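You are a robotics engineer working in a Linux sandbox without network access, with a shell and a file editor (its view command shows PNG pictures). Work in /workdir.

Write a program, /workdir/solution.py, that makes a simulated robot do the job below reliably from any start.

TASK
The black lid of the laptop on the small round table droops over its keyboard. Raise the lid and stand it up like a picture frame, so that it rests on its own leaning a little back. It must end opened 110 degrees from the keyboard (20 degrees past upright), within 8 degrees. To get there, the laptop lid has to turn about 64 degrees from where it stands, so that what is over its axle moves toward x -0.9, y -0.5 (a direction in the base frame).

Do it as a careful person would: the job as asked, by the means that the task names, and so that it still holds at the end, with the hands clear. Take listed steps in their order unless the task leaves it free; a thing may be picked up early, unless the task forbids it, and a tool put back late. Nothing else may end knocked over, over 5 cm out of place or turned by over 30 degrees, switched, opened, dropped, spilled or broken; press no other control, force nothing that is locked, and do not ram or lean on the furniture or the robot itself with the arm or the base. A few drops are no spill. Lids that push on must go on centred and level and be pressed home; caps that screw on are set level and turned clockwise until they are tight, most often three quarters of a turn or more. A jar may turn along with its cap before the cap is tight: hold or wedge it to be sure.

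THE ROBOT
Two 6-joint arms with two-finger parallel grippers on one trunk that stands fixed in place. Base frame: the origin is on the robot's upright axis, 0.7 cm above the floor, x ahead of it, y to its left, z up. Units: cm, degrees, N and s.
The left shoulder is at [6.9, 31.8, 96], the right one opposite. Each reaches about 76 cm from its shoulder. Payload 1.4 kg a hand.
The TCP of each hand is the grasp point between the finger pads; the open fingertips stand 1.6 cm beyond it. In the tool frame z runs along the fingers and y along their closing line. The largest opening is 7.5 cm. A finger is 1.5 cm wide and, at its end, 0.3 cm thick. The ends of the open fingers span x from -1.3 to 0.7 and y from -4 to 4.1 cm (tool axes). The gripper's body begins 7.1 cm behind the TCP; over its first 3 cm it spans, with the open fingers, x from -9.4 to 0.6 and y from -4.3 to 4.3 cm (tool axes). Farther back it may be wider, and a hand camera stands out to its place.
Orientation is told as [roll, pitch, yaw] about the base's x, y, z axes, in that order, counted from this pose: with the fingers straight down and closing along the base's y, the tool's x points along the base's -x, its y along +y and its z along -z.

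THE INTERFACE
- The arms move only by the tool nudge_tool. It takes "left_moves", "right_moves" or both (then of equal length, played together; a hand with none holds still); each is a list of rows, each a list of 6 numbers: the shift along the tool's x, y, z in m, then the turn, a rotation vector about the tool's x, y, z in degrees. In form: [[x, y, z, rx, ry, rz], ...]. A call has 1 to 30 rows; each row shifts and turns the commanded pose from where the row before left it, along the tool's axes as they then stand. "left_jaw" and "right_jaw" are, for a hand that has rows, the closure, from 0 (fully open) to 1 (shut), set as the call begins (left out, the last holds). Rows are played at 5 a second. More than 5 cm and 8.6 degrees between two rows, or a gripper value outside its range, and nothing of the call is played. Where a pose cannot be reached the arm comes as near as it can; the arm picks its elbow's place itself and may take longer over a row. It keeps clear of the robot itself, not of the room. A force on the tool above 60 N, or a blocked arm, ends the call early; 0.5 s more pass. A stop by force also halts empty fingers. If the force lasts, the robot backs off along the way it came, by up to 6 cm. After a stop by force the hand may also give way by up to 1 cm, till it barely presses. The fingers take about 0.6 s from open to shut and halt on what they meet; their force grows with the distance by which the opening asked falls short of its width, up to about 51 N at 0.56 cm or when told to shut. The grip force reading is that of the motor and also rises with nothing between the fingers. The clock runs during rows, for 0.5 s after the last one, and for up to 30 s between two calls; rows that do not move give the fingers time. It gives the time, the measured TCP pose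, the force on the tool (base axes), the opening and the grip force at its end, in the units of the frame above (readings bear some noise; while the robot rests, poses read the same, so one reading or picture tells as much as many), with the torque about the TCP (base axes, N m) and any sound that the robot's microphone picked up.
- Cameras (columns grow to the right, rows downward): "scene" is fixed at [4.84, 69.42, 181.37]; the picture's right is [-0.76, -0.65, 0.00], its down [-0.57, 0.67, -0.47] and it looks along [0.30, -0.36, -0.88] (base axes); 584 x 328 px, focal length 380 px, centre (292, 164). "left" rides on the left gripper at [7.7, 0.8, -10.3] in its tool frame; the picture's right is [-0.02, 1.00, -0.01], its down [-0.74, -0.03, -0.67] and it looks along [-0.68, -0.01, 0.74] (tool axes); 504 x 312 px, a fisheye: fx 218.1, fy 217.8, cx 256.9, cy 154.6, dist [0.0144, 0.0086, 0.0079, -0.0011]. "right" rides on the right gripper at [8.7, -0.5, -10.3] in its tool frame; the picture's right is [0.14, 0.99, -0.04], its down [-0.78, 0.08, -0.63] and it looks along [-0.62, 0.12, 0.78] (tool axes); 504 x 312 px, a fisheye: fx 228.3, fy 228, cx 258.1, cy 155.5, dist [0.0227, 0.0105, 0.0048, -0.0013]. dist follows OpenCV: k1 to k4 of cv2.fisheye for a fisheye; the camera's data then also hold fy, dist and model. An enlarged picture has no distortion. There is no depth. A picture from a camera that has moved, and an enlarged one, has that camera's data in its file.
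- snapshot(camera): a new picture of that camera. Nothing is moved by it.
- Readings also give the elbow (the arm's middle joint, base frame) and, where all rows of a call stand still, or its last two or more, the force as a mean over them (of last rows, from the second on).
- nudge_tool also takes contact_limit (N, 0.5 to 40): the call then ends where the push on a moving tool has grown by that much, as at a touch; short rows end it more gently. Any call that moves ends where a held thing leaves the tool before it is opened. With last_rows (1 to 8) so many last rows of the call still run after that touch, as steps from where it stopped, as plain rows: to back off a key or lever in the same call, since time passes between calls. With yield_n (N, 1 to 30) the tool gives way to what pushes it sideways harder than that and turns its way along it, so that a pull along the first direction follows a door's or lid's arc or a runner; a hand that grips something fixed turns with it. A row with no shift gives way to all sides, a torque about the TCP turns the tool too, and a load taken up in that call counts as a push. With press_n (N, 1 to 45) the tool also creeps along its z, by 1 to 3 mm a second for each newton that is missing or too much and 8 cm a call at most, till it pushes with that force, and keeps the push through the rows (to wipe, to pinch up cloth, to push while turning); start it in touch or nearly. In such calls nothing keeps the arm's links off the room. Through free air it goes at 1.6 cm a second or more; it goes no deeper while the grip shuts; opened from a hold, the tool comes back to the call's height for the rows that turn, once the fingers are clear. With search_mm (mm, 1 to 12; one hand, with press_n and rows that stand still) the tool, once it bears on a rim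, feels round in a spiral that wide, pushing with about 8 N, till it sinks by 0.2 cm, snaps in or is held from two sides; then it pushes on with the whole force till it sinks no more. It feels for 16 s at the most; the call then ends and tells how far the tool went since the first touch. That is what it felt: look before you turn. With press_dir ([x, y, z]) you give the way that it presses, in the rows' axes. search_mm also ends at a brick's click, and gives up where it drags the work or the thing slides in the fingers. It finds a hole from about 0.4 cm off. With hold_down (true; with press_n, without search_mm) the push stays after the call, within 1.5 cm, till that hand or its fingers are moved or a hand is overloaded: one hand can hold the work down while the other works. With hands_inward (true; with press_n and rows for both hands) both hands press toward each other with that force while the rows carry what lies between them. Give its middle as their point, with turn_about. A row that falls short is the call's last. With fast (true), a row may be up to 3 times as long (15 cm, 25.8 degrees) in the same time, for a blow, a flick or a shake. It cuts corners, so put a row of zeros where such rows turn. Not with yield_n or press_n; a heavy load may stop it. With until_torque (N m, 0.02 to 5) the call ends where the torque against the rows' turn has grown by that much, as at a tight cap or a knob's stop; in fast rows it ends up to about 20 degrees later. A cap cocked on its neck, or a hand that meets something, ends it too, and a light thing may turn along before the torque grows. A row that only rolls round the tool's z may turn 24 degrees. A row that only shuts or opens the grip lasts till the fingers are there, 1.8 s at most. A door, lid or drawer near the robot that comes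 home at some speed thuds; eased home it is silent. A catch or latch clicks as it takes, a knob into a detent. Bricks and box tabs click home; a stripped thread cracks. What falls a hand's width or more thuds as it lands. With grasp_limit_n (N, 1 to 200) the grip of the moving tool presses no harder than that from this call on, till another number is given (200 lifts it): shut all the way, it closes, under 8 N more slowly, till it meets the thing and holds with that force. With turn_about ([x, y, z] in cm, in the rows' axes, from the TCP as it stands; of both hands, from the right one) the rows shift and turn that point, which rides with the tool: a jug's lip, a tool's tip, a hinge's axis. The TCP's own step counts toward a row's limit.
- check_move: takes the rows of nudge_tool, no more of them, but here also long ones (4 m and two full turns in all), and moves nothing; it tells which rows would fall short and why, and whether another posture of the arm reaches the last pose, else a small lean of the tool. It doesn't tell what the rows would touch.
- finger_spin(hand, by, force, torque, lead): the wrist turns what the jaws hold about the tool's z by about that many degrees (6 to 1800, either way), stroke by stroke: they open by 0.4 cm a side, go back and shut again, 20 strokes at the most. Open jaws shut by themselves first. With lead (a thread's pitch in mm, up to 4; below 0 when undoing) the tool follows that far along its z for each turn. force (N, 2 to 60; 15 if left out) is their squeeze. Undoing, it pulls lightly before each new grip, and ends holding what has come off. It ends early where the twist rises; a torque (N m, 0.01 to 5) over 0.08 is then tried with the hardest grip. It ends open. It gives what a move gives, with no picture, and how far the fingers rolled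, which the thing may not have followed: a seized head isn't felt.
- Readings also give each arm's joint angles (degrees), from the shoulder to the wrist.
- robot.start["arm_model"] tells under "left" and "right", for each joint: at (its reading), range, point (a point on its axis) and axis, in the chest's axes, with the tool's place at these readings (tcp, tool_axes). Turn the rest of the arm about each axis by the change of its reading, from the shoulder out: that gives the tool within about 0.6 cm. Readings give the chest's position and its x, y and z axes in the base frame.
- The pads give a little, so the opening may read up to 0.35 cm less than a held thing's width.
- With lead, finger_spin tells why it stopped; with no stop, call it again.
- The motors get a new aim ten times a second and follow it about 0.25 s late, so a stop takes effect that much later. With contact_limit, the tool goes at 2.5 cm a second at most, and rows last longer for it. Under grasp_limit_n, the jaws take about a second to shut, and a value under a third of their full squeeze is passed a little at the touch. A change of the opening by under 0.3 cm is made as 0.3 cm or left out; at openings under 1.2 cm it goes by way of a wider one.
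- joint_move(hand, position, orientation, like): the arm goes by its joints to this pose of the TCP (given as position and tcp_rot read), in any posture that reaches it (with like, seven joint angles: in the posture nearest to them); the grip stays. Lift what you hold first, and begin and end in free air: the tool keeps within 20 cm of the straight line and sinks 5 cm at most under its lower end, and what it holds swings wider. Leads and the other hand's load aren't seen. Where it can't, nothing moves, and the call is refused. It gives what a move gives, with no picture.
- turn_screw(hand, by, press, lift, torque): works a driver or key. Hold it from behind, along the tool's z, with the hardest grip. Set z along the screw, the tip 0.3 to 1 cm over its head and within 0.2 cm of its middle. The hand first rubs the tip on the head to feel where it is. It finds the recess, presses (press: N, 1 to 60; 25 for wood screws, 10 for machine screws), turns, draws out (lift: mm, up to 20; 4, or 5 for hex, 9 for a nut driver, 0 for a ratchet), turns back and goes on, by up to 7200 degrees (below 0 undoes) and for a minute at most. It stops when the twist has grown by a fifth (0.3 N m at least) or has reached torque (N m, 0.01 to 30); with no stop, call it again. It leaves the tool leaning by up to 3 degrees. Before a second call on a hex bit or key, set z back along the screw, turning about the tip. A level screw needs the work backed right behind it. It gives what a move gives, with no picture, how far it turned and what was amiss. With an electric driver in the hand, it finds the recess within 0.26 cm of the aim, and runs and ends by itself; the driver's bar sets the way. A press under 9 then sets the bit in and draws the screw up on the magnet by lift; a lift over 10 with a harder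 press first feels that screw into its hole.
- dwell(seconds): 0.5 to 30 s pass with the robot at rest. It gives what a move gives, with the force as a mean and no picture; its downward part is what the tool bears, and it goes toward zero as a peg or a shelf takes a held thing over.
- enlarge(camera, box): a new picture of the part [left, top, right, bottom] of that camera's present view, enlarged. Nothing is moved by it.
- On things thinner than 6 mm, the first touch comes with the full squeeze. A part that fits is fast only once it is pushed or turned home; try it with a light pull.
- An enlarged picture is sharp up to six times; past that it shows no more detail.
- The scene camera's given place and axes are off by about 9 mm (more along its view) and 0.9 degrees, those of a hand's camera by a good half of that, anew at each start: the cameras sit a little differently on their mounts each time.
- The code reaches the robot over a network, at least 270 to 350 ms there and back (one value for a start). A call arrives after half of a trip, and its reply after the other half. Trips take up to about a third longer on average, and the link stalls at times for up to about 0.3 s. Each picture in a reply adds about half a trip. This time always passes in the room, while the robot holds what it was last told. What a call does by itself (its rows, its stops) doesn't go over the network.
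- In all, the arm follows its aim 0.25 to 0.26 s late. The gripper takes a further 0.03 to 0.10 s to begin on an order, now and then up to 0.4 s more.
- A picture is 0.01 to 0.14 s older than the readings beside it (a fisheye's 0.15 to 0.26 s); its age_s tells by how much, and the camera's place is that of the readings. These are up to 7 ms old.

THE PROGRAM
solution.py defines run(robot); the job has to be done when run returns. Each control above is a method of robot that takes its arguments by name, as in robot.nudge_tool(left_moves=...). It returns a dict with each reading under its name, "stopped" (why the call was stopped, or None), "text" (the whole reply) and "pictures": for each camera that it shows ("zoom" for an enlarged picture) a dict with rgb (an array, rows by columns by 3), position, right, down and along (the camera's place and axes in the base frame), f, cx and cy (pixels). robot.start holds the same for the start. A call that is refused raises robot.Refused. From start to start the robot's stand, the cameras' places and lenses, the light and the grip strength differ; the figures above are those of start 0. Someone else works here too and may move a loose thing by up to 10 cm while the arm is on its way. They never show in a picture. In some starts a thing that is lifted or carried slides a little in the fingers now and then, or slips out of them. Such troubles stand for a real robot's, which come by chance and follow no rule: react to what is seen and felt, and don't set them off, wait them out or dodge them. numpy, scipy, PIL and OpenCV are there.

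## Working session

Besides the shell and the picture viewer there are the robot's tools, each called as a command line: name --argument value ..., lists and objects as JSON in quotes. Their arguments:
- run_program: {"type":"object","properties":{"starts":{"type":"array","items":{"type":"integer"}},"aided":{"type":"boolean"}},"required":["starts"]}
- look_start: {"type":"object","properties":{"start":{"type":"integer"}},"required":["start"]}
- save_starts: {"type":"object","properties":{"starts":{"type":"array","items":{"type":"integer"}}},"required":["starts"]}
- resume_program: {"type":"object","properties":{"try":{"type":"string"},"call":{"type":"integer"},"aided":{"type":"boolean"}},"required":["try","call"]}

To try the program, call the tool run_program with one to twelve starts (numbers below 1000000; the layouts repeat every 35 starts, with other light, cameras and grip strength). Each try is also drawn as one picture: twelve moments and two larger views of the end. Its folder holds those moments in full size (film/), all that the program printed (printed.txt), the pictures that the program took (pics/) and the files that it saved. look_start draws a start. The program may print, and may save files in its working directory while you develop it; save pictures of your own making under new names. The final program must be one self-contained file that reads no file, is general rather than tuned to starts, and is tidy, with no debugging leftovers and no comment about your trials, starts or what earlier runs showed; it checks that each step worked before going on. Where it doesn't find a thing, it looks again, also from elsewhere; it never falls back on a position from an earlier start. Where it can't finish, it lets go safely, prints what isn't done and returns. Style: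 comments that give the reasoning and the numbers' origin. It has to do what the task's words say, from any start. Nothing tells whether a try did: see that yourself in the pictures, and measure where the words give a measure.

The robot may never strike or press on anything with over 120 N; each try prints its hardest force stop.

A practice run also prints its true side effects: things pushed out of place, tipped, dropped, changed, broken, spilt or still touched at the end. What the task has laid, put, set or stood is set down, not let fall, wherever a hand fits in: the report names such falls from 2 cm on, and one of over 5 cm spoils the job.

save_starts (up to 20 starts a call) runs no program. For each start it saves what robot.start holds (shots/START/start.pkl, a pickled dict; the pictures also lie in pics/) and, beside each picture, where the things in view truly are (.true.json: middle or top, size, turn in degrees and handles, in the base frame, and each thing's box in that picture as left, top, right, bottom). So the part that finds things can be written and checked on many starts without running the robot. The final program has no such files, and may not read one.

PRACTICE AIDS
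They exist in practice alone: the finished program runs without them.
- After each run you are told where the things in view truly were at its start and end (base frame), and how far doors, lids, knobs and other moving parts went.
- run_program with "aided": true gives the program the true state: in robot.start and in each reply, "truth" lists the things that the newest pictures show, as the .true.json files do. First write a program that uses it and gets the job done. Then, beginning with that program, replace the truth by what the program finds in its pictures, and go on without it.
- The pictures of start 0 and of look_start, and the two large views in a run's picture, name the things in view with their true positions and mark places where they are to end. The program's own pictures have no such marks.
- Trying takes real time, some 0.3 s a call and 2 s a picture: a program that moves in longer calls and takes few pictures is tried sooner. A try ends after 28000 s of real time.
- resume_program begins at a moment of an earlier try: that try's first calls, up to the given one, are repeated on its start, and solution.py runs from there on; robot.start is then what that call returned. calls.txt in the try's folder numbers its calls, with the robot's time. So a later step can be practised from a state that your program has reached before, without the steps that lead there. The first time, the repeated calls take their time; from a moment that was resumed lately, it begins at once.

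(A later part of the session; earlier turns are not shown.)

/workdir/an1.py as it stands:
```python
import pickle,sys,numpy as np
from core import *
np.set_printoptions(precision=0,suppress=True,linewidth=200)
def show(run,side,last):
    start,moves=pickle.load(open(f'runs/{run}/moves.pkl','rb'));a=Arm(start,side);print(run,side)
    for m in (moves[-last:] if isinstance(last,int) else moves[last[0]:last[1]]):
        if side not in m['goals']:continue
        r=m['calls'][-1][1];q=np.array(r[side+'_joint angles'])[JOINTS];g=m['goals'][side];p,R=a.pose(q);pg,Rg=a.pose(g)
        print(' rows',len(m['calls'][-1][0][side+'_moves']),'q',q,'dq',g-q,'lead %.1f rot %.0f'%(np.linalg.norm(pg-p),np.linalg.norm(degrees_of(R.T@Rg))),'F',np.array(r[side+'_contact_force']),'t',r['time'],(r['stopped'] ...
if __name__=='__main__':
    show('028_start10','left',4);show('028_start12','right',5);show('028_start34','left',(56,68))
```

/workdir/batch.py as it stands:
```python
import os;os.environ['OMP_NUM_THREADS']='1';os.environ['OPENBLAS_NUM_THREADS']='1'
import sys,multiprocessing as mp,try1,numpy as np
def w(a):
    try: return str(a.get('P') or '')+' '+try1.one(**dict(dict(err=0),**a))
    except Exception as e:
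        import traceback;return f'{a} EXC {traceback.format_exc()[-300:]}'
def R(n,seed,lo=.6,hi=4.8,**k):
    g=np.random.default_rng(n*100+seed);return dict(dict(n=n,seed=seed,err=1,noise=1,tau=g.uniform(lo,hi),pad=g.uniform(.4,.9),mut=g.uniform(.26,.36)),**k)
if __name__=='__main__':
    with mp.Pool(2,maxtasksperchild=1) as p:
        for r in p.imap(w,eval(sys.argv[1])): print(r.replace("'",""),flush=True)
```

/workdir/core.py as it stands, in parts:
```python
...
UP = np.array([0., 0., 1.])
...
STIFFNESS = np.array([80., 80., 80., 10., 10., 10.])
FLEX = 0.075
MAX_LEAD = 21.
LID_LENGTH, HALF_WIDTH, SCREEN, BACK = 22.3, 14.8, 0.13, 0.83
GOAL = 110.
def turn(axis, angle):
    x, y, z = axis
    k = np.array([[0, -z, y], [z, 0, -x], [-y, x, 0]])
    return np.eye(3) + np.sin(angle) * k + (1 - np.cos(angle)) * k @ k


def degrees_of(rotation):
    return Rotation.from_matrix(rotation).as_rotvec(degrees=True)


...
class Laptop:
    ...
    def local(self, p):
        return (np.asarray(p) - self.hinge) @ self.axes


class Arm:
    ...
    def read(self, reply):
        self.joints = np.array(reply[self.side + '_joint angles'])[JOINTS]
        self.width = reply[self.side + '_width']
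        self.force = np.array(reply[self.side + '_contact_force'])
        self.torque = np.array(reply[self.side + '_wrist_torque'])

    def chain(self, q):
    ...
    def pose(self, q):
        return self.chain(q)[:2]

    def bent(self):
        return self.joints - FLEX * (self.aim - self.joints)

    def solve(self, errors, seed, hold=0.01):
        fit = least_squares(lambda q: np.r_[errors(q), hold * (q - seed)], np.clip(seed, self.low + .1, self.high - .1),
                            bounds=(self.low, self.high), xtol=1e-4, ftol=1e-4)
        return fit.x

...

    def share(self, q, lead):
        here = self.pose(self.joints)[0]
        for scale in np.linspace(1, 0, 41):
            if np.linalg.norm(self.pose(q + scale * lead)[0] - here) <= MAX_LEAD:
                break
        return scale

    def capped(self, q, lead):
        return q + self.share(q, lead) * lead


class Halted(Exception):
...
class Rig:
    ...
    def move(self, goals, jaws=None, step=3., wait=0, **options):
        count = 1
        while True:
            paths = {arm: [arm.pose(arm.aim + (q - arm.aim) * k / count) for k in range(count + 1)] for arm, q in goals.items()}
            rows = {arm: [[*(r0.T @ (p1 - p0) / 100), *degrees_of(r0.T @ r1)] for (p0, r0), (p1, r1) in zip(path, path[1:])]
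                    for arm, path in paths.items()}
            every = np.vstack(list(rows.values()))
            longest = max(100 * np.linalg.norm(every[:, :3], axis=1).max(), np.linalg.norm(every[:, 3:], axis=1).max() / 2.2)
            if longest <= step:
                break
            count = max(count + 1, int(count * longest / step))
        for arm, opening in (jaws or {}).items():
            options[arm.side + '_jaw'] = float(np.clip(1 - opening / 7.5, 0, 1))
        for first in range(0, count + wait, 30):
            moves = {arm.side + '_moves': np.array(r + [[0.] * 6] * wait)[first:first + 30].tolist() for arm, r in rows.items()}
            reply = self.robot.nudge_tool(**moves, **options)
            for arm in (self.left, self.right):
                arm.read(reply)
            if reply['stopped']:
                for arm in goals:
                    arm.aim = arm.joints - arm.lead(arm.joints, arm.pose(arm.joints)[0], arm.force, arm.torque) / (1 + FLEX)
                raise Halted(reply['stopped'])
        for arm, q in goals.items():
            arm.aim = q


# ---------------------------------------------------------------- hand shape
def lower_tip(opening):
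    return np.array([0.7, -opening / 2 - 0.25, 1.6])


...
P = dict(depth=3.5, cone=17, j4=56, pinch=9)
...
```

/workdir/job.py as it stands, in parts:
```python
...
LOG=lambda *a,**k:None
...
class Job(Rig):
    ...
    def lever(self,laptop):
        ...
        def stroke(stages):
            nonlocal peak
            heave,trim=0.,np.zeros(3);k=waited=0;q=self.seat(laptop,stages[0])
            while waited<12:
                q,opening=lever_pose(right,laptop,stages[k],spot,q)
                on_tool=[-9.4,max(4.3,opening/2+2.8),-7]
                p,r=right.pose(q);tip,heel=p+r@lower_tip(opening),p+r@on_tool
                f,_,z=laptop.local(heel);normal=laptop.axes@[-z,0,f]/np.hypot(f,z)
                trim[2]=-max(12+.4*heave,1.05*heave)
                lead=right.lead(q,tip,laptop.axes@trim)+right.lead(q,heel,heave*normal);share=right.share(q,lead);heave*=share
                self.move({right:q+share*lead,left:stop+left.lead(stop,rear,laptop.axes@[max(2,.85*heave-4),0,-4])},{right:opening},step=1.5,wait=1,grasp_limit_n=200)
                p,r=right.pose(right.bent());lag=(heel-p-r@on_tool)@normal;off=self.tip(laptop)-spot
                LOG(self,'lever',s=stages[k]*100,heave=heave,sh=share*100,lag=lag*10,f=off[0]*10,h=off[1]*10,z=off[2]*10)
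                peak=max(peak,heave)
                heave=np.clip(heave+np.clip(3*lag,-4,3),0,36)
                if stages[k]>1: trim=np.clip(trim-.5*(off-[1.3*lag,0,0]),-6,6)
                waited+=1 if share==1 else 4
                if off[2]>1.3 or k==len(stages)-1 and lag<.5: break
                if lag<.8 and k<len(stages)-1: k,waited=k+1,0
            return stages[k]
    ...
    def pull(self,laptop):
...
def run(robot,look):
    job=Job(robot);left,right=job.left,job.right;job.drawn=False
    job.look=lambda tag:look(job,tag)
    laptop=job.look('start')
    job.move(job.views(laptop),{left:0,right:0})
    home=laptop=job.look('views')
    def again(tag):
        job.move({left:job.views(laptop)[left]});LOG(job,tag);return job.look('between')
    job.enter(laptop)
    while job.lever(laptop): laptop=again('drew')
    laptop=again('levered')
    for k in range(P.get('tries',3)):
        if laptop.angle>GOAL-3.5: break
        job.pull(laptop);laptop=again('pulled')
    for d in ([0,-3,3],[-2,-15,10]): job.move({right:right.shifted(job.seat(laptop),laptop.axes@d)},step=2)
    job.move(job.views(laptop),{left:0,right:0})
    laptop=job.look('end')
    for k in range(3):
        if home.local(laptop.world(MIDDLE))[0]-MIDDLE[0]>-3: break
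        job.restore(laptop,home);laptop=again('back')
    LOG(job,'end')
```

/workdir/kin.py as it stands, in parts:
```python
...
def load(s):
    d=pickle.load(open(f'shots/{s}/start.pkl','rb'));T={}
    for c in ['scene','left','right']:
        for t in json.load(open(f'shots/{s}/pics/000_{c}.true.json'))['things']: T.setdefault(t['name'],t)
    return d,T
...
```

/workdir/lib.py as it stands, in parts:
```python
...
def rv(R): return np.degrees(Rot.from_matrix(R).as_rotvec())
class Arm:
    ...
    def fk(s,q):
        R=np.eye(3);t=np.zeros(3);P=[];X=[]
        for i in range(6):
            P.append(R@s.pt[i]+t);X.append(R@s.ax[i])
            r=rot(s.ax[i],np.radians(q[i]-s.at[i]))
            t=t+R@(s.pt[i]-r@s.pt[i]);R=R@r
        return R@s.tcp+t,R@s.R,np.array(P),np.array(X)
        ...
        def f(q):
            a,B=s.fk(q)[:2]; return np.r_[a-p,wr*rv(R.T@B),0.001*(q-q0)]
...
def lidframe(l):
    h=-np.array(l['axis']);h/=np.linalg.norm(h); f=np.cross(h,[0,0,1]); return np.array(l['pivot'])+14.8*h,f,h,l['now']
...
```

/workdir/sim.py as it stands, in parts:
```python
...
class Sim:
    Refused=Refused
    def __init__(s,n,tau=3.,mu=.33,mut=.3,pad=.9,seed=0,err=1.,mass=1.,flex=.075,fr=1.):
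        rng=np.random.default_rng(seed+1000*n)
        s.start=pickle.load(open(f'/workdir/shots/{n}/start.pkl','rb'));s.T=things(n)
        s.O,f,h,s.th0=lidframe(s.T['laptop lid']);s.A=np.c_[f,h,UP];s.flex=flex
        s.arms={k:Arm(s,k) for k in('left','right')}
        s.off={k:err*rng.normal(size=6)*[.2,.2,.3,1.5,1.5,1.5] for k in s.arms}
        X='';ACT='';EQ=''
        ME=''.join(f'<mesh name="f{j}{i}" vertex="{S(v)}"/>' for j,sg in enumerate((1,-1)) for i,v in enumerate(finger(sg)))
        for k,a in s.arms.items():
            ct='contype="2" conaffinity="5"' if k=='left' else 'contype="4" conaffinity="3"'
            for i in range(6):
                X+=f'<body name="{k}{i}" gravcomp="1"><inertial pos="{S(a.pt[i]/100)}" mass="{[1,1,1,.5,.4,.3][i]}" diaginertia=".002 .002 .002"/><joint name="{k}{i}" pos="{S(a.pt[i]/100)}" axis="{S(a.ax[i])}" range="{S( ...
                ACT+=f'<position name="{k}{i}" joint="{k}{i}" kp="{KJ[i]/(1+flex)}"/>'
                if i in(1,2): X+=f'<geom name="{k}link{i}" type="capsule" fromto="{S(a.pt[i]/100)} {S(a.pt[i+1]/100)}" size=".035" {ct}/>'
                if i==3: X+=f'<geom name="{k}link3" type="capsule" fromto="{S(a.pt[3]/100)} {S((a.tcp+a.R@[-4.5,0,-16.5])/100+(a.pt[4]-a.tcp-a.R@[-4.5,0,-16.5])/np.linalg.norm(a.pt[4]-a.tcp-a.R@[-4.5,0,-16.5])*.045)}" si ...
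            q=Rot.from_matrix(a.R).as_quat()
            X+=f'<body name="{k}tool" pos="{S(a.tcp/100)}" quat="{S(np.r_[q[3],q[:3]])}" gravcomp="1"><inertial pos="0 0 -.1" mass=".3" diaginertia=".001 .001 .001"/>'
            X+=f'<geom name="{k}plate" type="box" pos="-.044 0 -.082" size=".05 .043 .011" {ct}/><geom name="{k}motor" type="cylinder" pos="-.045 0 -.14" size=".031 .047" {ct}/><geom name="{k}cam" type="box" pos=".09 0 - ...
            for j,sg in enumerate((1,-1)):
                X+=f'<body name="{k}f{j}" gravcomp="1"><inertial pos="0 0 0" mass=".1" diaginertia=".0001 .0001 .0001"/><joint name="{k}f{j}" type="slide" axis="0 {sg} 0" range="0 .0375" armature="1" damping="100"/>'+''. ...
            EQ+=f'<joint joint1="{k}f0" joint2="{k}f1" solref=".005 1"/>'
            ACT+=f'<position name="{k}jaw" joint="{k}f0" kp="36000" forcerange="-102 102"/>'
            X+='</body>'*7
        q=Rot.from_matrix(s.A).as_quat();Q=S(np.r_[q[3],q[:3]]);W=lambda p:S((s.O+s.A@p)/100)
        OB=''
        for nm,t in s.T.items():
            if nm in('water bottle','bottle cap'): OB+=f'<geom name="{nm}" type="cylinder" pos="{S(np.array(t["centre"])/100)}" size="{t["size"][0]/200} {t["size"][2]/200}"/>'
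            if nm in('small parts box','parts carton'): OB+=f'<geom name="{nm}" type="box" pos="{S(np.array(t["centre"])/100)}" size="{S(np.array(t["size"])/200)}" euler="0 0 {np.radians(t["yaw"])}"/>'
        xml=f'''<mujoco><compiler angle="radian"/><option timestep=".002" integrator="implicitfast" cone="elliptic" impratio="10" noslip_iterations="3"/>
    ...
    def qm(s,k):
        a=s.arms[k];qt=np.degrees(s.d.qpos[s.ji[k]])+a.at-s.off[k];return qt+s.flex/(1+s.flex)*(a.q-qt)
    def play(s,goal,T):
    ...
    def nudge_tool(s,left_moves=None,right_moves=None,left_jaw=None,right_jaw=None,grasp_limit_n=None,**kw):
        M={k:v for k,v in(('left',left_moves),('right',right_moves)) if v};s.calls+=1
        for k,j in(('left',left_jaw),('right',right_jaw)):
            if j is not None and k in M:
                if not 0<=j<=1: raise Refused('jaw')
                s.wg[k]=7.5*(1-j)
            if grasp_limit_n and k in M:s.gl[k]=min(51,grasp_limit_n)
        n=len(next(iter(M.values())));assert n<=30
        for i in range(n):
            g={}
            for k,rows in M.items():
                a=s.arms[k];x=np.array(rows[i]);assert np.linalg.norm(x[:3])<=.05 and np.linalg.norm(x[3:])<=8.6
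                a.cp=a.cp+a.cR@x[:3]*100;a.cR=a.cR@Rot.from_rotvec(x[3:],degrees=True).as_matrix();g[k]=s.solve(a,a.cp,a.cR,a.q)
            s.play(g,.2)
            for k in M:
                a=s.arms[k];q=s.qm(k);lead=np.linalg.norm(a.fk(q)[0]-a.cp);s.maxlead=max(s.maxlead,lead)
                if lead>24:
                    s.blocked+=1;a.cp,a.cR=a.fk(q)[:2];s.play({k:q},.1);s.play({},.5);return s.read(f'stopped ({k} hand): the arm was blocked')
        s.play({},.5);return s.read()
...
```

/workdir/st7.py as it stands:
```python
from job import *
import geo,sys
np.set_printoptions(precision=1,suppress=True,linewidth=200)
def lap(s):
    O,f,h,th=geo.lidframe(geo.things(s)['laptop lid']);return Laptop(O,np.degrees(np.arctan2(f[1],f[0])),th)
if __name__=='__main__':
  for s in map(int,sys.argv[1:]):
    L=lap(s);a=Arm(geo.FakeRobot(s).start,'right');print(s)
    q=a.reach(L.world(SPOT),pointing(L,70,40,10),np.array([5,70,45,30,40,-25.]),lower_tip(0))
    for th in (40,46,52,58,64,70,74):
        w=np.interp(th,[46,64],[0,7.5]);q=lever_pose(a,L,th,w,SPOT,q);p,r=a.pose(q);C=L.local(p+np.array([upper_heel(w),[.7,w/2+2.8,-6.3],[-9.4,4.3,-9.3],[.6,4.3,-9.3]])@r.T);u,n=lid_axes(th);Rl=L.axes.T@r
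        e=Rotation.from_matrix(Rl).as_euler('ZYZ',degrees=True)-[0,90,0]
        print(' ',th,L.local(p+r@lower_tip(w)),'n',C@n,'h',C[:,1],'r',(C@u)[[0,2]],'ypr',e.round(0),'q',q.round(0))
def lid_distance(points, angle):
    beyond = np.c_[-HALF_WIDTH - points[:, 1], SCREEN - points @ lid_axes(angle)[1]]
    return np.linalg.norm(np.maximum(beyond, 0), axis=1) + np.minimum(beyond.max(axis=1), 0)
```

```bash
cd /workdir; cat > an2.py <<'E'
from an1 import *
from st7 import lap
np.set_printoptions(precision=1)
run=sys.argv[1];start,moves=pickle.load(open(f'runs/{run}/moves.pkl','rb'));a=Arm(start,'right');lines=open(f'runs/{run}/log.txt').read().split('\n')
from lib import lidframe
D=pickle.load(open(f'runs/{run}/data.pkl','rb'));O,f,h,th=lidframe(D[1]['lid']);L=Laptop(O,np.degrees(np.arctan2(f[1],f[0])),th)
for m in moves:
    l=lines[m['line']]
    if not l.startswith('lever s') or 'right' not in m['goals'] or int(l.split()[2])<300:continue
    r=m['calls'][-1][1];a.read(r);g=m['goals']['right'];p,R,Pt,X=a.chain(a.joints)
    Jm=np.r_[np.cross(X,(L.hinge-Pt)/100).T,X.T];W=np.linalg.solve(Jm.T,STIFFNESS*np.radians(g-a.joints))
    M=-(np.cross((p-L.hinge)/100,a.force)+a.torque)
    a.aim=g;p,R=a.pose(a.bent());heel=L.local(p+R@[-9.4,max(4.3,a.width/2+2.8),-7])
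    print(l[6:21],'F',W[:3]@L.axes,'M %.1f|read %.1f'%(-(W[3:]@L.axes)[1],-(M@L.axes)[1]),'tip',L.local(p+R@lower_tip(a.width)),'heel',heel,'ang %.0f'%np.degrees(np.arctan2(heel[2],heel[0])),'ypr',(Rotation.from_matrix(L.axes.T@R).as_euler('ZYZ',degrees=True)-[0,90,0]).round(0))
E
python an2.py 028_start34 | sed 's/  */ /g'; python an2.py 028_start12 | tail -n 4| sed 's/  */ /g'
```

```text
s 300 heave 0 s F [ 38.4 12.4 -13.2] M -9.3|read -1.4 tip [ 14.3 -11. 0.4] heel [12.8 -9.7 14.3] ang 48 ypr [54. 39. 14.]
s 320 heave 0 s F [ 66.1 20.7 -14. ] M -15.0|read -1.4 tip [ 14.8 -11.4 0.4] heel [12.8 -9.7 14.3] ang 48 ypr [53. 39. 13.]
s 340 heave 1 s F [110.9 34.9 -14.8] M -24.1|read -1.2 tip [ 15.4 -11.7 0.5] heel [12.7 -9.7 14.4] ang 49 ypr [53. 38. 11.]
s 360 heave 2 s F [ 40.3 13.6 -11.2] M -10.2|read -0.4 tip [ 15.9 -11.9 0.5] heel [12.7 -9.7 14.4] ang 49 ypr [53. 38. 10.]
s 360 heave 5 s F [-1. 1.8 -9.4] M -2.0|read -0.1 tip [ 15.9 -11.8 0.6] heel [12.6 -9.6 14.5] ang 49 ypr [53. 38. 10.]
s 380 heave 7 s F [ 62.5 22.4 -10.5] M -15.0|read 0.6 tip [ 16.4 -12.1 0.6] heel [12.5 -9.5 14.5] ang 49 ypr [53. 37. 9.]
s 380 heave 10 F [ 94.9 33.9 -11.2] M -21.7|read 0.9 tip [ 16.4 -12. 0.7] heel [12.4 -9.5 14.6] ang 50 ypr [53. 37. 9.]
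s 380 heave 13 F [-52.4 -10.3 -5.9] M 7.7|read 0.5 tip [ 16.3 -12. 0.8] heel [12.3 -9.4 14.7] ang 50 ypr [54. 37. 8.]
s 380 heave 16 F [ 91. 35.6 -10.1] M -21.1|read 1.1 tip [ 15.9 -11.4 0.9] heel [11.9 -9.3 14.8] ang 51 ypr [56. 36. 10.]
s 400 heave 17 F [132.2 48.5 -12.3] M -29.8|read 1.1 tip [ 15.1 -10.9 1.3] heel [10.8 -9. 15.6] ang 55 ypr [61. 35. 12.]
s 420 heave 16 F [100.2 38.3 -12.3] M -23.3|read 0.7 tip [ 14.5 -10.7 1.3] heel [10. -8.9 15.8] ang 58 ypr [65. 35. 14.]
s 440 heave 15 F [ 2. 9.5 -11.1] M -3.3|read 1.1 tip [ 14.3 -10.5 1.5] heel [ 9.1 -8.6 16.2] ang 61 ypr [68. 35. 15.]
s 460 heave 13 F [ 59.7 24.6 -12.8] M -15.3|read 0.5 tip [ 14.3 -10.7 1.5] heel [ 8.9 -8.5 16.3] ang 61 ypr [68. 35. 15.]
s 480 heave 13 F [ 84.7 30.9 -13.2] M -20.6|read 1.0 tip [ 14.9 -11.2 1.5] heel [ 8.7 -8.5 16.4] ang 62 ypr [67. 35. 14.]
s 500 heave 14 F [ 82.1 30.4 -13.6] M -20.6|read 1.1 tip [ 15.3 -11.4 1.7] heel [ 8.1 -8.4 16.5] ang 64 ypr [67. 35. 13.]
s 520 heave 25 F [ 50. 15.3 -15.2] M -14.8|read 0.7 tip [ 15.3 -11.5 0.4] heel [ 6.9 -8.1 14.6] ang 65 ypr [70. 39. 7.]
s 520 heave 25 F [ 56.8 16.8 -15.7] M -16.3|read 0.7 tip [ 15.3 -11.5 0.5] heel [ 6.9 -8.1 14.6] ang 65 ypr [70. 39. 7.]
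s 540 heave 25 F [-49.4 -4.2 -15.8] M 5.7|read 0.4 tip [ 15.2 -11.4 0.7] heel [ 6.7 -8.1 14.8] ang 66 ypr [70. 39. 6.]
s 540 heave 25 F [ 68.9 19.1 -15.8] M -18.9|read 0.8 tip [ 15.3 -11.3 0.8] heel [ 6.6 -8.1 14.8] ang 66 ypr [70. 39. 6.]
```

```bash
cd /workdir; python - <<'E'
s=open('core.py').read()
s=s.replace("MAX_LEAD = 21.\n","MAX_STRAIN = 37.5\n")
a=s.index("    def share(self");b=s.index("    def capped")
s=s[:a]+'''    def strain(self, q):
        (p0, r0), (p1, r1) = self.pose(self.joints), self.pose(q)
        return np.linalg.norm(p1 - p0) + np.linalg.norm(degrees_of(r0.T @ r1)) / 2

    def share(self, q, lead):
        return next((scale for scale in np.linspace(1, 0, 41) if self.strain(q + scale * lead) <= MAX_STRAIN), 0.)

    def went_slack(self):
        lead = self.aim - self.joints
        borne = -self.lead(self.joints, self.pose(self.joints)[0], self.force, self.torque)
        return np.linalg.norm(lead) > 15 and borne @ lead < .35 * lead @ lead

'''+s[b:]
a=s.index("            if reply['stopped']:");b=s.index("# -----")
s=s[:a]+'''            if reply['stopped']:
                break
        for arm, q in goals.items():
            arm.aim = q
        if reply['stopped'] or any(arm.went_slack() for arm in goals):
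            for arm in goals:
                arm.aim = arm.joints + np.clip(FLEX * (arm.aim - arm.joints), -2, 2)
            raise Halted(reply['stopped'] or 'the arms went slack')


'''+s[b:]
open('core.py','w').write(s)
s=open('job.py').read()
s=s.replace("heave,trim=0.,np.zeros(3);","heave,extra,trim=0.,0.,np.zeros(3);")
s=s.replace("trim[2]=-max(12+.4*heave,1.05*heave)","trim[2]=-13-.55*heave-extra")
s=s.replace("heave=np.clip(heave+np.clip(3*lag,-4,3),0,36)","extra=max(0,extra+4*(off[2]-.45));heave=np.clip(heave+np.clip(3*lag,-4,3*(off[2]<.9)),0,36)")
s=s.replace("if off[2]>1.3 or k==len(stages)-1 and lag<.5: break\n                if lag<.8 and","if off[2]>1.8 or k==len(stages)-1 and lag<.5 and off[2]<.6: break\n                if lag<.8 and off[2]<.8 and")
open('job.py','w').write(s)
s=open('sim.py').read()
s=s.replace("lead=np.linalg.norm(a.fk(q)[0]-a.cp);","lead=np.linalg.norm(a.fk(q)[0]-a.cp)+.5*np.linalg.norm(rv(a.fk(q)[1].T@a.cR));").replace("if lead>24:","if lead>40 and i==n-1:").replace("s.maxlead=max(s.maxlead,lead)","s.maxlead=max(s.maxlead,lead*(i==n-1))")
s=s.replace("s.blocked+=1;a.cp,a.cR=a.fk(q)[:2];s.play({k:q},.1);","s.blocked+=1;G={x:s.qm(x) for x in M}\n                    for x in M: s.arms[x].cp,s.arms[x].cR=s.arms[x].fk(G[x])[:2]\n                    s.play(G,.1);")
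open('sim.py','w').write(s)
E
cp aided.py solution.py
python batch.py "[dict(n=n,tau=t,pad=.5,mut=.3) for n in (10,34,25,3) for t in (2.8,3.7,4.5)]"
```

```text
 10 tau 2.8 pad 0.5 mut 0.3|lev 66 (-0.1 -0.0) y-0|pul 110 (-0.0 0.0) y0|end 110 (-0.0 0.0) y0 tilt 0 lead 37 t 110 {(rightmotor, lid): 4} 
 10 tau 3.7 pad 0.5 mut 0.3|lev 61 (-0.3 0.1) y0|pul 67 (-3.1 0.6) y1|end 110 (-1.9 0.3) y-1 tilt 2 lead 38 t 168 {(rightmotor, lid): 4} 
 10 tau 4.5 pad 0.5 mut 0.3|lev 57 (-0.4 0.0) y-1|pul 59 (-4.4 0.5) y0|end 109 (-2.3 0.3) y-5 tilt 3 lead 39 t 211 {(rightmotor, lid): 6} 
 34 tau 2.8 pad 0.5 mut 0.3|lev 65 (-0.1 -0.0) y-0|pul 113 (-0.0 0.0) y0|end 113 (-0.0 0.0) y0 tilt 0 lead 37 t 115 {(rightmotor, lid): 5} 
 34 tau 3.7 pad 0.5 mut 0.3|lev 60 (-0.2 0.1) y-0|pul 61 (-1.5 0.3) y-0 tilt 3 lead 40 t 127 {(rightmotor, lid): 6} stopped (left hand): the arm was blocked
 34 tau 4.5 pad 0.5 mut 0.3|lev 55 (-0.4 -0.1) y-1|pul 55 (-0.4 -0.0) y-1|end 57 (-2.2 0.4) y0 tilt 3 lead 38 t 166 {(rightmotor, lid): 5} 
 25 tau 2.8 pad 0.5 mut 0.3|lev 69 (-0.1 -0.0) y-0|pul 116 (-0.1 0.0) y-0|end 116 (-0.1 0.0) y-0 tilt 0 lead 37 t 115  
 25 tau 3.7 pad 0.5 mut 0.3|lev 70 (-0.1 -0.0) y-0|pul 76 (-0.2 0.0) y-0|end 110 (-0.2 0.1) y0 tilt 3 lead 40 t 146  
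 25 tau 4.5 pad 0.5 mut 0.3|lev 61 (-0.1 -0.0) y-0|pul 61 (-0.1 0.0) y-0|end 62 (-0.1 0.1) y0 tilt 0 lead 37 t 147  
 3 tau 2.8 pad 0.5 mut 0.3|lev 70 (-0.1 -0.0) y-0|pul 112 (-0.1 0.0) y-0|end 112 (-0.1 0.0) y-0 tilt 0 lead 37 t 104  
 3 tau 3.7 pad 0.5 mut 0.3|lev 61 (-0.2 0.0) y-0|pul 69 (-1.3 0.2) y-0|end 111 (-1.7 0.4) y1 tilt 0 lead 38 t 141  
 3 tau 4.5 pad 0.5 mut 0.3|lev 60 (-0.2 0.0) y-1 tilt 0 lead 40 t 85  stopped (left hand): the arm was blocked
```

run_program --starts '[10,34,16]' --aided true

```text
start 10: the program ran to its end; ended at 103 s after 60 calls; force stops 0; side effects: laptop is still touched; laptop lid is still touched; picture: runs/030_start10/film.png
truly, at the start (base frame, cm): laptop lid middle [63.5, 1.9, 84.4], turned to 51.0 degrees (shut 0.0, open 130.0); parts carton middle [53.9, 34.1, 78.6], turned 126.0 degrees; parts box lid middle [56.4, 24.5, 78.6], turned 101.0 degrees; small parts box middle [56.4, 24.5, 76.3], turned 101.0 degrees; small screwdriver middle [31.6, 15.4, 74.5], turned -86.0 degrees; adapter lead middle [65.2, -19.7, 74.2]; small screwdriver middle [38.2, 3.6, 74.5], turned 146.0 degrees; water bottle middle [72.3, 26.3, 87.5], turned 123.0 degrees; bottle cap middle [72.3, 26.3, 102.3], turned 123.0 degrees; laptop middle [68.3, 1.4, 74.6], turned 174.0 degrees
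truly, at the end (base frame, cm): laptop lid middle [61.9, 2.6, 85.2], turned to 58.8 degrees (shut 0.0, open 130.0); laptop cable plug middle [63.9, -13.1, 74.7], turned 174.0 degrees; adapter lead middle [65.1, -19.3, 74.4]; usb cable middle [80.3, -7.8, 73.8]; laptop middle [68.0, 2.0, 74.6], turned 174.0 degrees; laptop power key middle [61.2, 15.0, 75.5], slid to -0.0 (shut 0.0, open 0.1); water bottle middle [72.3, 26.3, 87.5], turned 123.0 degrees; parts box lid middle [56.4, 24.5, 78.6], turned 101.0 degrees; small screwdriver middle [38.2, 3.6, 74.5], turned 146.0 degrees; bottle cap middle [72.3, 26.3, 102.3], turned 123.0 degrees; small parts box middle [56.4, 24.5, 76.3], turned 101.0 degrees; parts carton middle [53.9, 34.1, 78.6], turned 126.0 degrees; small screwdriver middle [31.6, 15.4, 74.5], turned -86.0 degrees
truly, parts that move: laptop lid turns from 0 (shut) to 130 (open) degrees: 51 at the start, 50.8 to 58.8 on the way, 58.8 at the end; laptop power key slides from 0 (shut) to 1 (open) mm: -0 at the start, -0 to -0 on the way, -0 at the end
HALTED the arms went slack
T 3.0 between th 58.8 d(0.1 0.7) yaw -1.1

start 34: the program ran to its end; ended at 56 s after 33 calls; force stops 0; side effects: laptop is still touched; laptop lid is still touched; picture: runs/030_start34/film.png
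truly, at the start (base frame, cm): laptop lid middle [65.5, 0.5, 83.4], turned to 48.7 degrees (shut 0.0, open 130.0); parts carton middle [52.3, 31.9, 77.6], turned 138.0 degrees; parts box lid middle [59.6, 24.8, 77.8], turned 77.0 degrees; small screwdriver middle [34.5, 15.8, 73.8], turned -51.0 degrees; small parts box middle [59.6, 24.8, 75.5], turned 77.0 degrees; small screwdriver middle [39.2, -4.4, 73.8], turned 128.0 degrees; adapter lead middle [65.8, -21.1, 73.5]; water bottle middle [72.7, 22.0, 86.7], turned 105.0 degrees; bottle cap middle [72.7, 22.0, 101.6], turned 105.0 degrees
truly, at the end (base frame, cm): laptop lid middle [65.3, 0.6, 83.5], turned to 50.2 degrees (shut 0.0, open 130.0); laptop cable plug middle [64.9, -15.0, 73.9], turned 171.0 degrees; usb cable middle [77.6, -10.4, 73.6]; adapter lead middle [65.7, -21.1, 73.5]; usb adapter middle [70.3, -24.0, 70.2], turned 15.0 degrees; laptop middle [69.9, -0.2, 73.9], turned 171.0 degrees; small screwdriver middle [39.2, -4.4, 73.8], turned 128.0 degrees; small screwdriver middle [34.5, 15.8, 73.8], turned -51.0 degrees; small parts box middle [59.6, 24.8, 75.5], turned 77.0 degrees; parts box lid middle [59.6, 24.8, 77.8], turned 77.0 degrees; water bottle middle [72.7, 22.0, 86.7], turned 105.0 degrees; parts carton middle [52.3, 31.9, 77.6], turned 138.0 degrees; bottle cap middle [72.7, 22.0, 101.6], turned 105.0 degrees
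truly, parts that move: laptop lid turns from 0 (shut) to 130 (open) degrees: 48.7 at the start, 48.5 to 50.2 on the way, 50.2 at the end
HALTED the arms went slack
T 0.0

start 16: the program ran to its end; ended at 303 s after 180 calls; force stops 0; side effects: none; picture: runs/030_start16/film.png
truly, at the start (base frame, cm): laptop lid middle [63.4, -2.0, 84.5], turned to 61.0 degrees (shut 0.0, open 130.0); parts carton middle [55.9, 29.8, 78.0], turned 131.0 degrees; parts box lid middle [58.1, 19.6, 77.7], turned 104.0 degrees; small parts box middle [58.1, 19.6, 75.4], turned 104.0 degrees; small screwdriver middle [38.1, 11.0, 73.7], turned -33.0 degrees; small screwdriver middle [38.0, -2.8, 73.7], turned 144.0 degrees; adapter lead middle [65.8, -23.9, 73.3]; water bottle middle [75.8, 18.2, 86.6], turned 66.0 degrees; bottle cap middle [75.8, 18.2, 101.5], turned 66.0 degrees; usb cable middle [76.7, -14.4, 73.7]; laptop middle [69.8, -2.9, 73.8], turned 171.0 degrees
truly, at the end (base frame, cm): laptop lid middle [60.6, -0.2, 85.0], turned to 66.7 degrees (shut 0.0, open 130.0); adapter lead middle [66.1, -22.1, 73.9]; laptop cable plug middle [64.7, -15.9, 73.8], turned 177.0 degrees; usb adapter middle [70.4, -26.6, 71.2], turned 32.0 degrees; small screwdriver middle [38.1, 11.0, 73.7], turned -33.0 degrees; small screwdriver middle [38.0, -2.8, 73.7], turned 144.0 degrees; usb cable middle [78.5, -16.8, 72.6]; parts box lid middle [58.1, 19.6, 77.7], turned 104.0 degrees; laptop middle [68.1, -0.6, 73.8], turned 177.0 degrees; small parts box middle [58.1, 19.6, 75.4], turned 104.0 degrees; bottle cap middle [75.7, 19.8, 101.5], turned 63.0 degrees; parts carton middle [55.9, 29.8, 78.0], turned 131.0 degrees
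truly, parts that move: laptop lid turns from 0 (shut) to 130 (open) degrees: 61 at the start, 60.6 to 67.1 on the way, 66.7 at the end; laptop power key slides from 0 (shut) to 1 (open) mm: -0 at the start, -0 to -0 on the way, -0 at the end
T 35.0 between th 61.1 d(-0.0 0.3) yaw 0.0|between th 61.5 d(-1.6 -0.1) yaw 5.2|between th 61.6 d(-3.1 -0.7) yaw 10.9|between th 67.1 d(-6.6 -2.4) yaw 21.3|end th 67.1 d(-6.6 -2.4) yaw 21.3|between th 66.8 d(-3.1 0.3) yaw 9.2|between th 66.7 d(-2.0 1.0) yaw 5.8
```

```bash
cd /workdir; python -c "
from an1 import *
show('030_start10','left',2);show('030_start10','right',2);show('030_start34','right',3)"; grep "lever s" runs/030_start10/log.txt | tail -n 12 | cut -c1-62;  sed -n '/straddled/,/^off/p' runs/030_start16/log.txt | awk 'NR%2==1' | sed 's/  */ /g' | cut -c1-95 | head -64
```

```text
030_start10 left
 rows 3 q [ 28.  69.  24.  45.  92. 108.] dq [ 2.  4.  3. 20. -2. -3.] lead 14.1 rot 27 F [ 6. -0.  7.] t 100.9  []
 rows 3 q [ 28.  68.  24.  46.  93. 108.] dq [ 2.  5.  3. 23. -4. -4.] lead 16.5 rot 32 F [1. 5. 6.] t 102.3  []
030_start10 right
 rows 3 q [ 4. 94. 24. 10. 46. 40.] dq [-1. 10.  6. 13. 17. -6.] lead 21.5 rot 31 F [-1. -0. 23.] t 100.9  []
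 rows 3 q [ 5. 93. 26. 10. 46. 40.] dq [-1. 11.  4. 13. 17. -6.] lead 21.2 rot 30 F [-2. -0. 23.] t 102.3  []
030_start34 right
 rows 3 q [ 10.  86.  24.  24.  63. -14.] dq [ 2.  6.  4. 15. -5. -3.] lead 15.0 rot 25 F [12. -1.  9.] t 52.8  []
 rows 3 q [ 10.  86.  25.  24.  62. -14.] dq [ 3.  6.  3. 17. -6. -3.] lead 15.8 rot 27 F [10. -3.  9.] t 54.2  []
 rows 3 q [ 10.  86.  25.  24.  62. -14.] dq [ 4.  6.  3. 18. -8. -4.] lead 16.7 rot 29 F [ 6. -4. 10.] t 55.7  []
lever s 380 heave 6 sh 100 lag 8 f 17 h -10 z 5 w0.0 3.2 F [-9
lever s 380 heave 8 sh 100 lag 9 f 17 h -9 z 3 w0.0 3.2 F [-9.
lever s 380 heave 11 sh 100 lag 7 f 16 h -8 z 5 w0.0 3.2 F [-1
lever s 400 heave 13 sh 100 lag 9 f 16 h -9 z 5 w0.0 4.0 F [-1
lever s 400 heave 16 sh 100 lag 3 f 7 h -4 z 7 w0.0 4.0 F [-16
lever s 420 heave 17 sh 100 lag -3 f -8 h 3 z 6 w0.0 4.6 F [-1
lever s 440 heave 16 sh 100 lag -3 f -7 h 3 z 7 w0.0 5.4 F [-1
lever s 460 heave 15 sh 100 lag 3 f -2 h 0 z 7 w0.0 5.9 F [-15
lever s 480 heave 15 sh 92 lag 8 f 3 h -4 z 6 w0.0 6.6 F [-14.
lever s 500 heave 15 sh 85 lag 12 f 8 h -8 z 8 w0.0 7.3 F [-15
lever s 500 heave 14 sh 80 lag 12 f 8 h -8 z 8 w0.0 7.3 F [-16
lever s 500 heave 13 sh 78 lag 12 f 8 h -8 z 6 w0.0 7.3 F [-14
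straddled skew 75 est 62 r 230 w7.5 0.0 F [-3. 3. 5.] [-1. -2. 20.]
pull c 17 j4 51 s 71 T 3 I 8 F 1 Q 0 est 63 r 231 z 1 w7.5 0.0 F [2. 1. 4.] [ 1. -1. 24.]
pull c 17 j4 61 s 69 T 11 I 14 F 5 Q 0 est 64 r 234 z 1 w7.5 0.0 F [3. 3. 8.] [ 1. -1. 24.]
pull c 23 j4 64 s 67 T 19 I 15 F 8 Q 0 est 66 r 234 z 1 w7.5 0.0 F [11. 1. 8.] [-3. 0. 24.]
pull c 35 j4 64 s 66 T 28 I 15 F 12 Q 0 est 67 r 234 z 1 w7.5 0.0 F [6. 5. 6.] [-4. 0. 25.]
pull c 35 j4 67 s 63 T 35 I 16 F 16 Q 0 est 69 r 235 z 0 w7.5 0.0 F [7. 5. 6.] [-3. 0. 25.]
pull c 35 j4 68 s 61 T 38 I 17 F 17 Q 0 est 70 r 236 z 0 w7.5 0.0 F [4. 7. 6.] [-2. 1. 24.]
pull c 35 j4 69 s 58 T 36 I 17 F 16 Q 0 est 70 r 237 z 0 w7.5 0.0 F [12. 2. 6.] [-3. 1. 24.]
off w7.5 0.0 F [-4. 3. -3.] [-8. 1. 4.]
pull c 17 j4 50 s 69 T 0 I 6 F 0 Q 0 est 63 r 228 z 1 w7.5 0.0 F [-5. 5. 4.] [ 0. -1. 24.]
pull c 17 j4 57 s 66 T 7 I 10 F 3 Q 0 est 64 r 231 z -0 w7.5 0.0 F [5. 1. 6.] [-2. -1. 24.]
pull c 20 j4 65 s 65 T 16 I 15 F 7 Q 0 est 65 r 234 z 1 w7.5 0.0 F [8. 2. 8.] [-1. -2. 24.]
pull c 29 j4 67 s 63 T 25 I 15 F 11 Q 0 est 66 r 233 z 1 w7.5 0.0 F [5. 6. 6.] [-3. -2. 24.]
pull c 35 j4 69 s 61 T 33 I 16 F 15 Q 0 est 68 r 233 z 1 w7.5 0.0 F [5. 9. 7.] [-3. -0. 25.]
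pull c 35 j4 72 s 55 T 38 I 18 F 17 Q 0 est 69 r 234 z 1 w7.5 0.0 F [9. 4. 5.] [-4. -1. 24.]
off w7.5 0.0 F [ 4. -2. -0.] [-11. -1. 5.]
pull c 17 j4 50 s 63 T 0 I 5 F 0 Q 0 est 62 r 229 z 0 w7.5 0.0 F [ 4. -1. 4.] [-2. -2. 25.]
pull c 17 j4 57 s 60 T 8 I 9 F 4 Q 0 est 63 r 231 z -0 w7.5 0.0 F [10. -2. 6.] [-6. -1. 26.]
pull c 17 j4 61 s 60 T 17 I 15 F 8 Q 0 est 64 r 233 z 0 w7.5 0.0 F [4. 5. 6.] [-5. -2. 26.]
pull c 26 j4 60 s 60 T 26 I 15 F 12 Q 0 est 65 r 232 z 0 w7.5 0.0 F [10. 4. 7.] [-3. -2. 25.]
pull c 29 j4 56 s 59 T 34 I 15 F 15 Q 0 est 66 r 229 z -0 w7.5 0.0 F [20. 2. 7.] [-4. -2. 26.]
pull c 32 j4 55 s 59 T 43 I 15 F 19 Q 0 est 68 r 226 z 0 w7.5 0.0 F [19. 5. 8.] [-2. -2. 26.]
pull c 35 j4 50 s 58 T 45 I 16 F 20 Q 0 est 70 r 224 z 0 w7.5 0.0 F [20. 4. 8.] [-4. -1. 27.]
pull c 35 j4 47 s 57 T 45 I 16 F 20 Q 0 est 71 r 222 z 1 w7.5 0.0 F [21. 3. 9.] [-4. -1. 26.]
pull c 35 j4 46 s 57 T 45 I 16 F 20 Q 0 est 72 r 221 z 1 w7.5 0.0 F [22. 1. 10.] [-4. -2. 27.]
pull c 35 j4 44 s 57 T 45 I 16 F 20 Q 0 est 73 r 221 z 1 w7.5 0.0 F [23. 1. 9.] [-3. -3. 27.]
pull c 35 j4 42 s 56 T 43 I 16 F 19 Q 0 est 74 r 222 z 1 w7.5 0.0 F [22. -1. 10.] [-3. -1. 26.]
pull c 35 j4 40 s 56 T 43 I 16 F 19 Q 0 est 76 r 222 z 1 w7.5 0.0 F [21. 0. 11.] [-3. -1. 27.]
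pull c 35 j4 38 s 55 T 42 I 15 F 19 Q 0 est 76 r 223 z 1 w7.5 0.0 F [20. 0. 10.] [-3. -1. 26.]
pull c 35 j4 37 s 55 T 42 I 15 F 19 Q 0 est 77 r 223 z 1 w7.5 0.0 F [23. 0. 10.] [-3. -1. 26.]
```

```bash
cd /workdir; python - <<'E'
s=open('core.py').read()
a=s.index("    def went_slack");b=s.index("    def capped")
s=s[:a]+'''    def went_slack(self):
        lead = (self.aim - self.joints)[1]
        borne = -self.lead(self.joints, self.pose(self.joints)[0], self.force, self.torque)[1]
        return lead > 7 and borne < .3 * lead

'''+s[b:]
open('core.py','w').write(s)
s=open('sim.py').read()
s=s.replace("flex=.075,fr=1.):","flex=.075,fr=1.,at=None):")
s=s.replace("s.A=np.c_[f,h,UP];s.flex=flex","s.A=np.c_[f,h,UP];s.flex=flex\n        if at: s.O=np.r_[at[:2],s.O[2]];s.A=rot(UP,np.radians(at[2]));s.th0=at[3];s.T={}")
open('sim.py','w').write(s)
s=open('job.py').read()
s=s.replace("    while job.lever(laptop): laptop=again('drew')\n","    while not P.get('nolever') and job.lever(laptop): laptop=again('drew')\n")
s=s.replace("        job.pull(laptop);laptop=again('pulled')\n","        job.pull(laptop);laptop=again('pulled')\n    if P.get('nolever'): return LOG(job,'end')\n")
open('job.py','w').write(s)
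s=open('batch.py').read()
s=s.replace("str(a.get('P') or '')+' '","str({k:v for k,v in a.get('P',{}).items() if k!='nolever'} or '')+str(a.get('at',''))+' '")
open('batch.py','w').write(s)
E
python batch.py "[dict(n=3,tau=4.8,pad=.5,at=(x,y,w,62),P=dict(nolever=1,tries=2,across=-9)) for x in (50,46,42) for y,w in ((0,-10),(0,-22),(-6,-16))]" | sed 's/{tries: 2, across: -9}//; s/tau 4.8 pad 0.5|lev 62 ([-0-9. ]*) y-\?0//'
```

```text
(50, 0, -10, 62) 3 |pul 105 (-3.2 0.5) y2|end 109 (-3.4 0.6) y3 tilt 2 lead 37 t 93  
(50, 0, -22, 62) 3 |pul 102 (-3.3 0.6) y2|end 110 (-3.8 0.8) y3 tilt 0 lead 37 t 91  
(50, -6, -16, 62) 3 |pul 63 (-2.8 0.5) y0|end 103 (-5.9 1.0) y3 tilt 2 lead 37 t 88  
(46, 0, -10, 62) 3 |pul 110 (-0.8 0.3) y1|end 110 (-0.8 0.3) y1 tilt 2 lead 38 t 56  
(46, 0, -22, 62) 3 |pul 106 (-1.9 0.5) y2|end 108 (-2.2 0.7) y3 tilt 0 lead 36 t 91  
(46, -6, -16, 62) 3 |pul 105 (-3.2 0.5) y2|end 109 (-3.3 0.6) y2 tilt 2 lead 37 t 92  
(42, 0, -10, 62) 3 |pul 106 (-0.7 0.4) y1|end 110 (-0.8 0.4) y1 tilt 1 lead 39 t 103  
(42, 0, -22, 62) 3 |pul 109 (-1.1 0.4) y2|end 109 (-1.1 0.4) y2 tilt 0 lead 37 t 56  
(42, -6, -16, 62) 3 |pul 109 (-0.9 0.4) y1|end 109 (-0.9 0.4) y1 tilt 2 lead 38 t 56  
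```

```bash
cd /workdir; python batch.py "[dict(n=3,tau=t,pad=.5,at=(x,0,-12,th),P=dict(nolever=1,tries=2,across=-9)) for x in (48,44) for t,th in ((5.5,62),(6.2,62),(4.8,54),(4.8,46),(3.6,46),(2.5,46))]" | sed 's/{tries: 2, across: -9}//; s/pad 0.5|lev [0-9]* ([-0-9. ]*) y-\?0//'; python - <<'E'
from st7 import *
out=[]
for s in range(40):
    L=lap(s);m=[]
    for c in ['scene','left','right']:
        for t in geo.json.load(open(f'/workdir/shots/{s}/pics/000_{c}.true.json'))['things']:
            if 'screwdriver' in t['name']:
                sz=np.array(t['size']);R=turn(UP,np.radians(t['yaw']));C=np.array([L.local(np.array(t['centre'])+R@(sz*[a,b,0]/2)) for a in(-1,1) for b in (-1,1)]);m.append(C[:,0].max())
    out.append(f'{s}:x{L.hinge[0]:.0f} {max(m or [0]):.0f}')
print(' '.join(out))
E
```

```text
(48, 0, -12, 62) 3 tau 5.5 |pul 108 (-2.3 0.4) y2|end 108 (-2.3 0.4) y2 tilt 2 lead 38 t 61  
(48, 0, -12, 62) 3 tau 6.2 |pul 91 (-4.8 1.1) y3|end 95 (-5.3 1.3) y5 tilt 14 lead 38 t 112  
(48, 0, -12, 54) 3 tau 4.8 |pul 58 (-4.6 0.6) y1|end 109 (-5.8 0.9) y3 tilt 2 lead 38 t 93  
(48, 0, -12, 46) 3 tau 4.8  tilt 0 lead 40 t 42  stopped (left hand): the arm was blocked
(48, 0, -12, 46) 3 tau 3.6 |pul 49 (-5.1 0.5) y1|end 101 (-8.8 1.0) y3 tilt 0 lead 40 t 104  
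(48, 0, -12, 46) 3 tau 2.5 |pul 67 (-0.5 0.1) y0|end 115 (-0.5 0.2) y0 tilt 0 lead 38 t 90  
(44, 0, -12, 62) 3 tau 5.5 |pul 108 (-1.4 0.5) y2|end 108 (-1.4 0.5) y2 tilt 2 lead 38 t 58  
(44, 0, -12, 62) 3 tau 6.2 |pul 98 (-3.3 1.0) y5|end 99 (-3.3 1.1) y5 tilt 11 lead 39 t 95  
(44, 0, -12, 54) 3 tau 4.8 |pul 102 (-4.3 0.6) y2|end 109 (-4.4 0.7) y2 tilt 2 lead 38 t 97  
(44, 0, -12, 46) 3 tau 4.8 |pul 47 (-6.0 0.6) y1|end 48 (-23.3 0.9) y-12 tilt 5 lead 35 t 80  
(44, 0, -12, 46) 3 tau 3.6  tilt 0 lead 41 t 50  stopped (left hand): the arm was blocked
(44, 0, -12, 46) 3 tau 2.5 |pul 109 (-0.3 0.1) y0|end 109 (-0.3 0.1) y0 tilt 0 lead 36 t 60  
0:x48 -23 1:x55 -23 2:x51 -16 3:x54 -17 4:x54 -19 5:x52 -19 6:x53 -18 7:x48 -23 8:x56 -16 9:x48 -23 10:x57 -18 11:x57 -19 12:x59 -18 13:x55 -20 14:x56 -18 15:x53 -17 16:x58 -19 17:x52 -24 18:x55 -20 19:x51 -28 20:x52 -19 21:x52 -20 22:x53 -20 23:x53 -18 24:x52 -21 25:x57 -19 26:x51 -20 27:x58 -18 28:x52 -16 29:x54 -20 30:x53 -18 31:x57 -18 32:x53 -18 33:x59 -21 34:x59 -17 35:x48 -23 36:x55 -23 37:x51 -16 38:x54 -17 39:x54 -19
```

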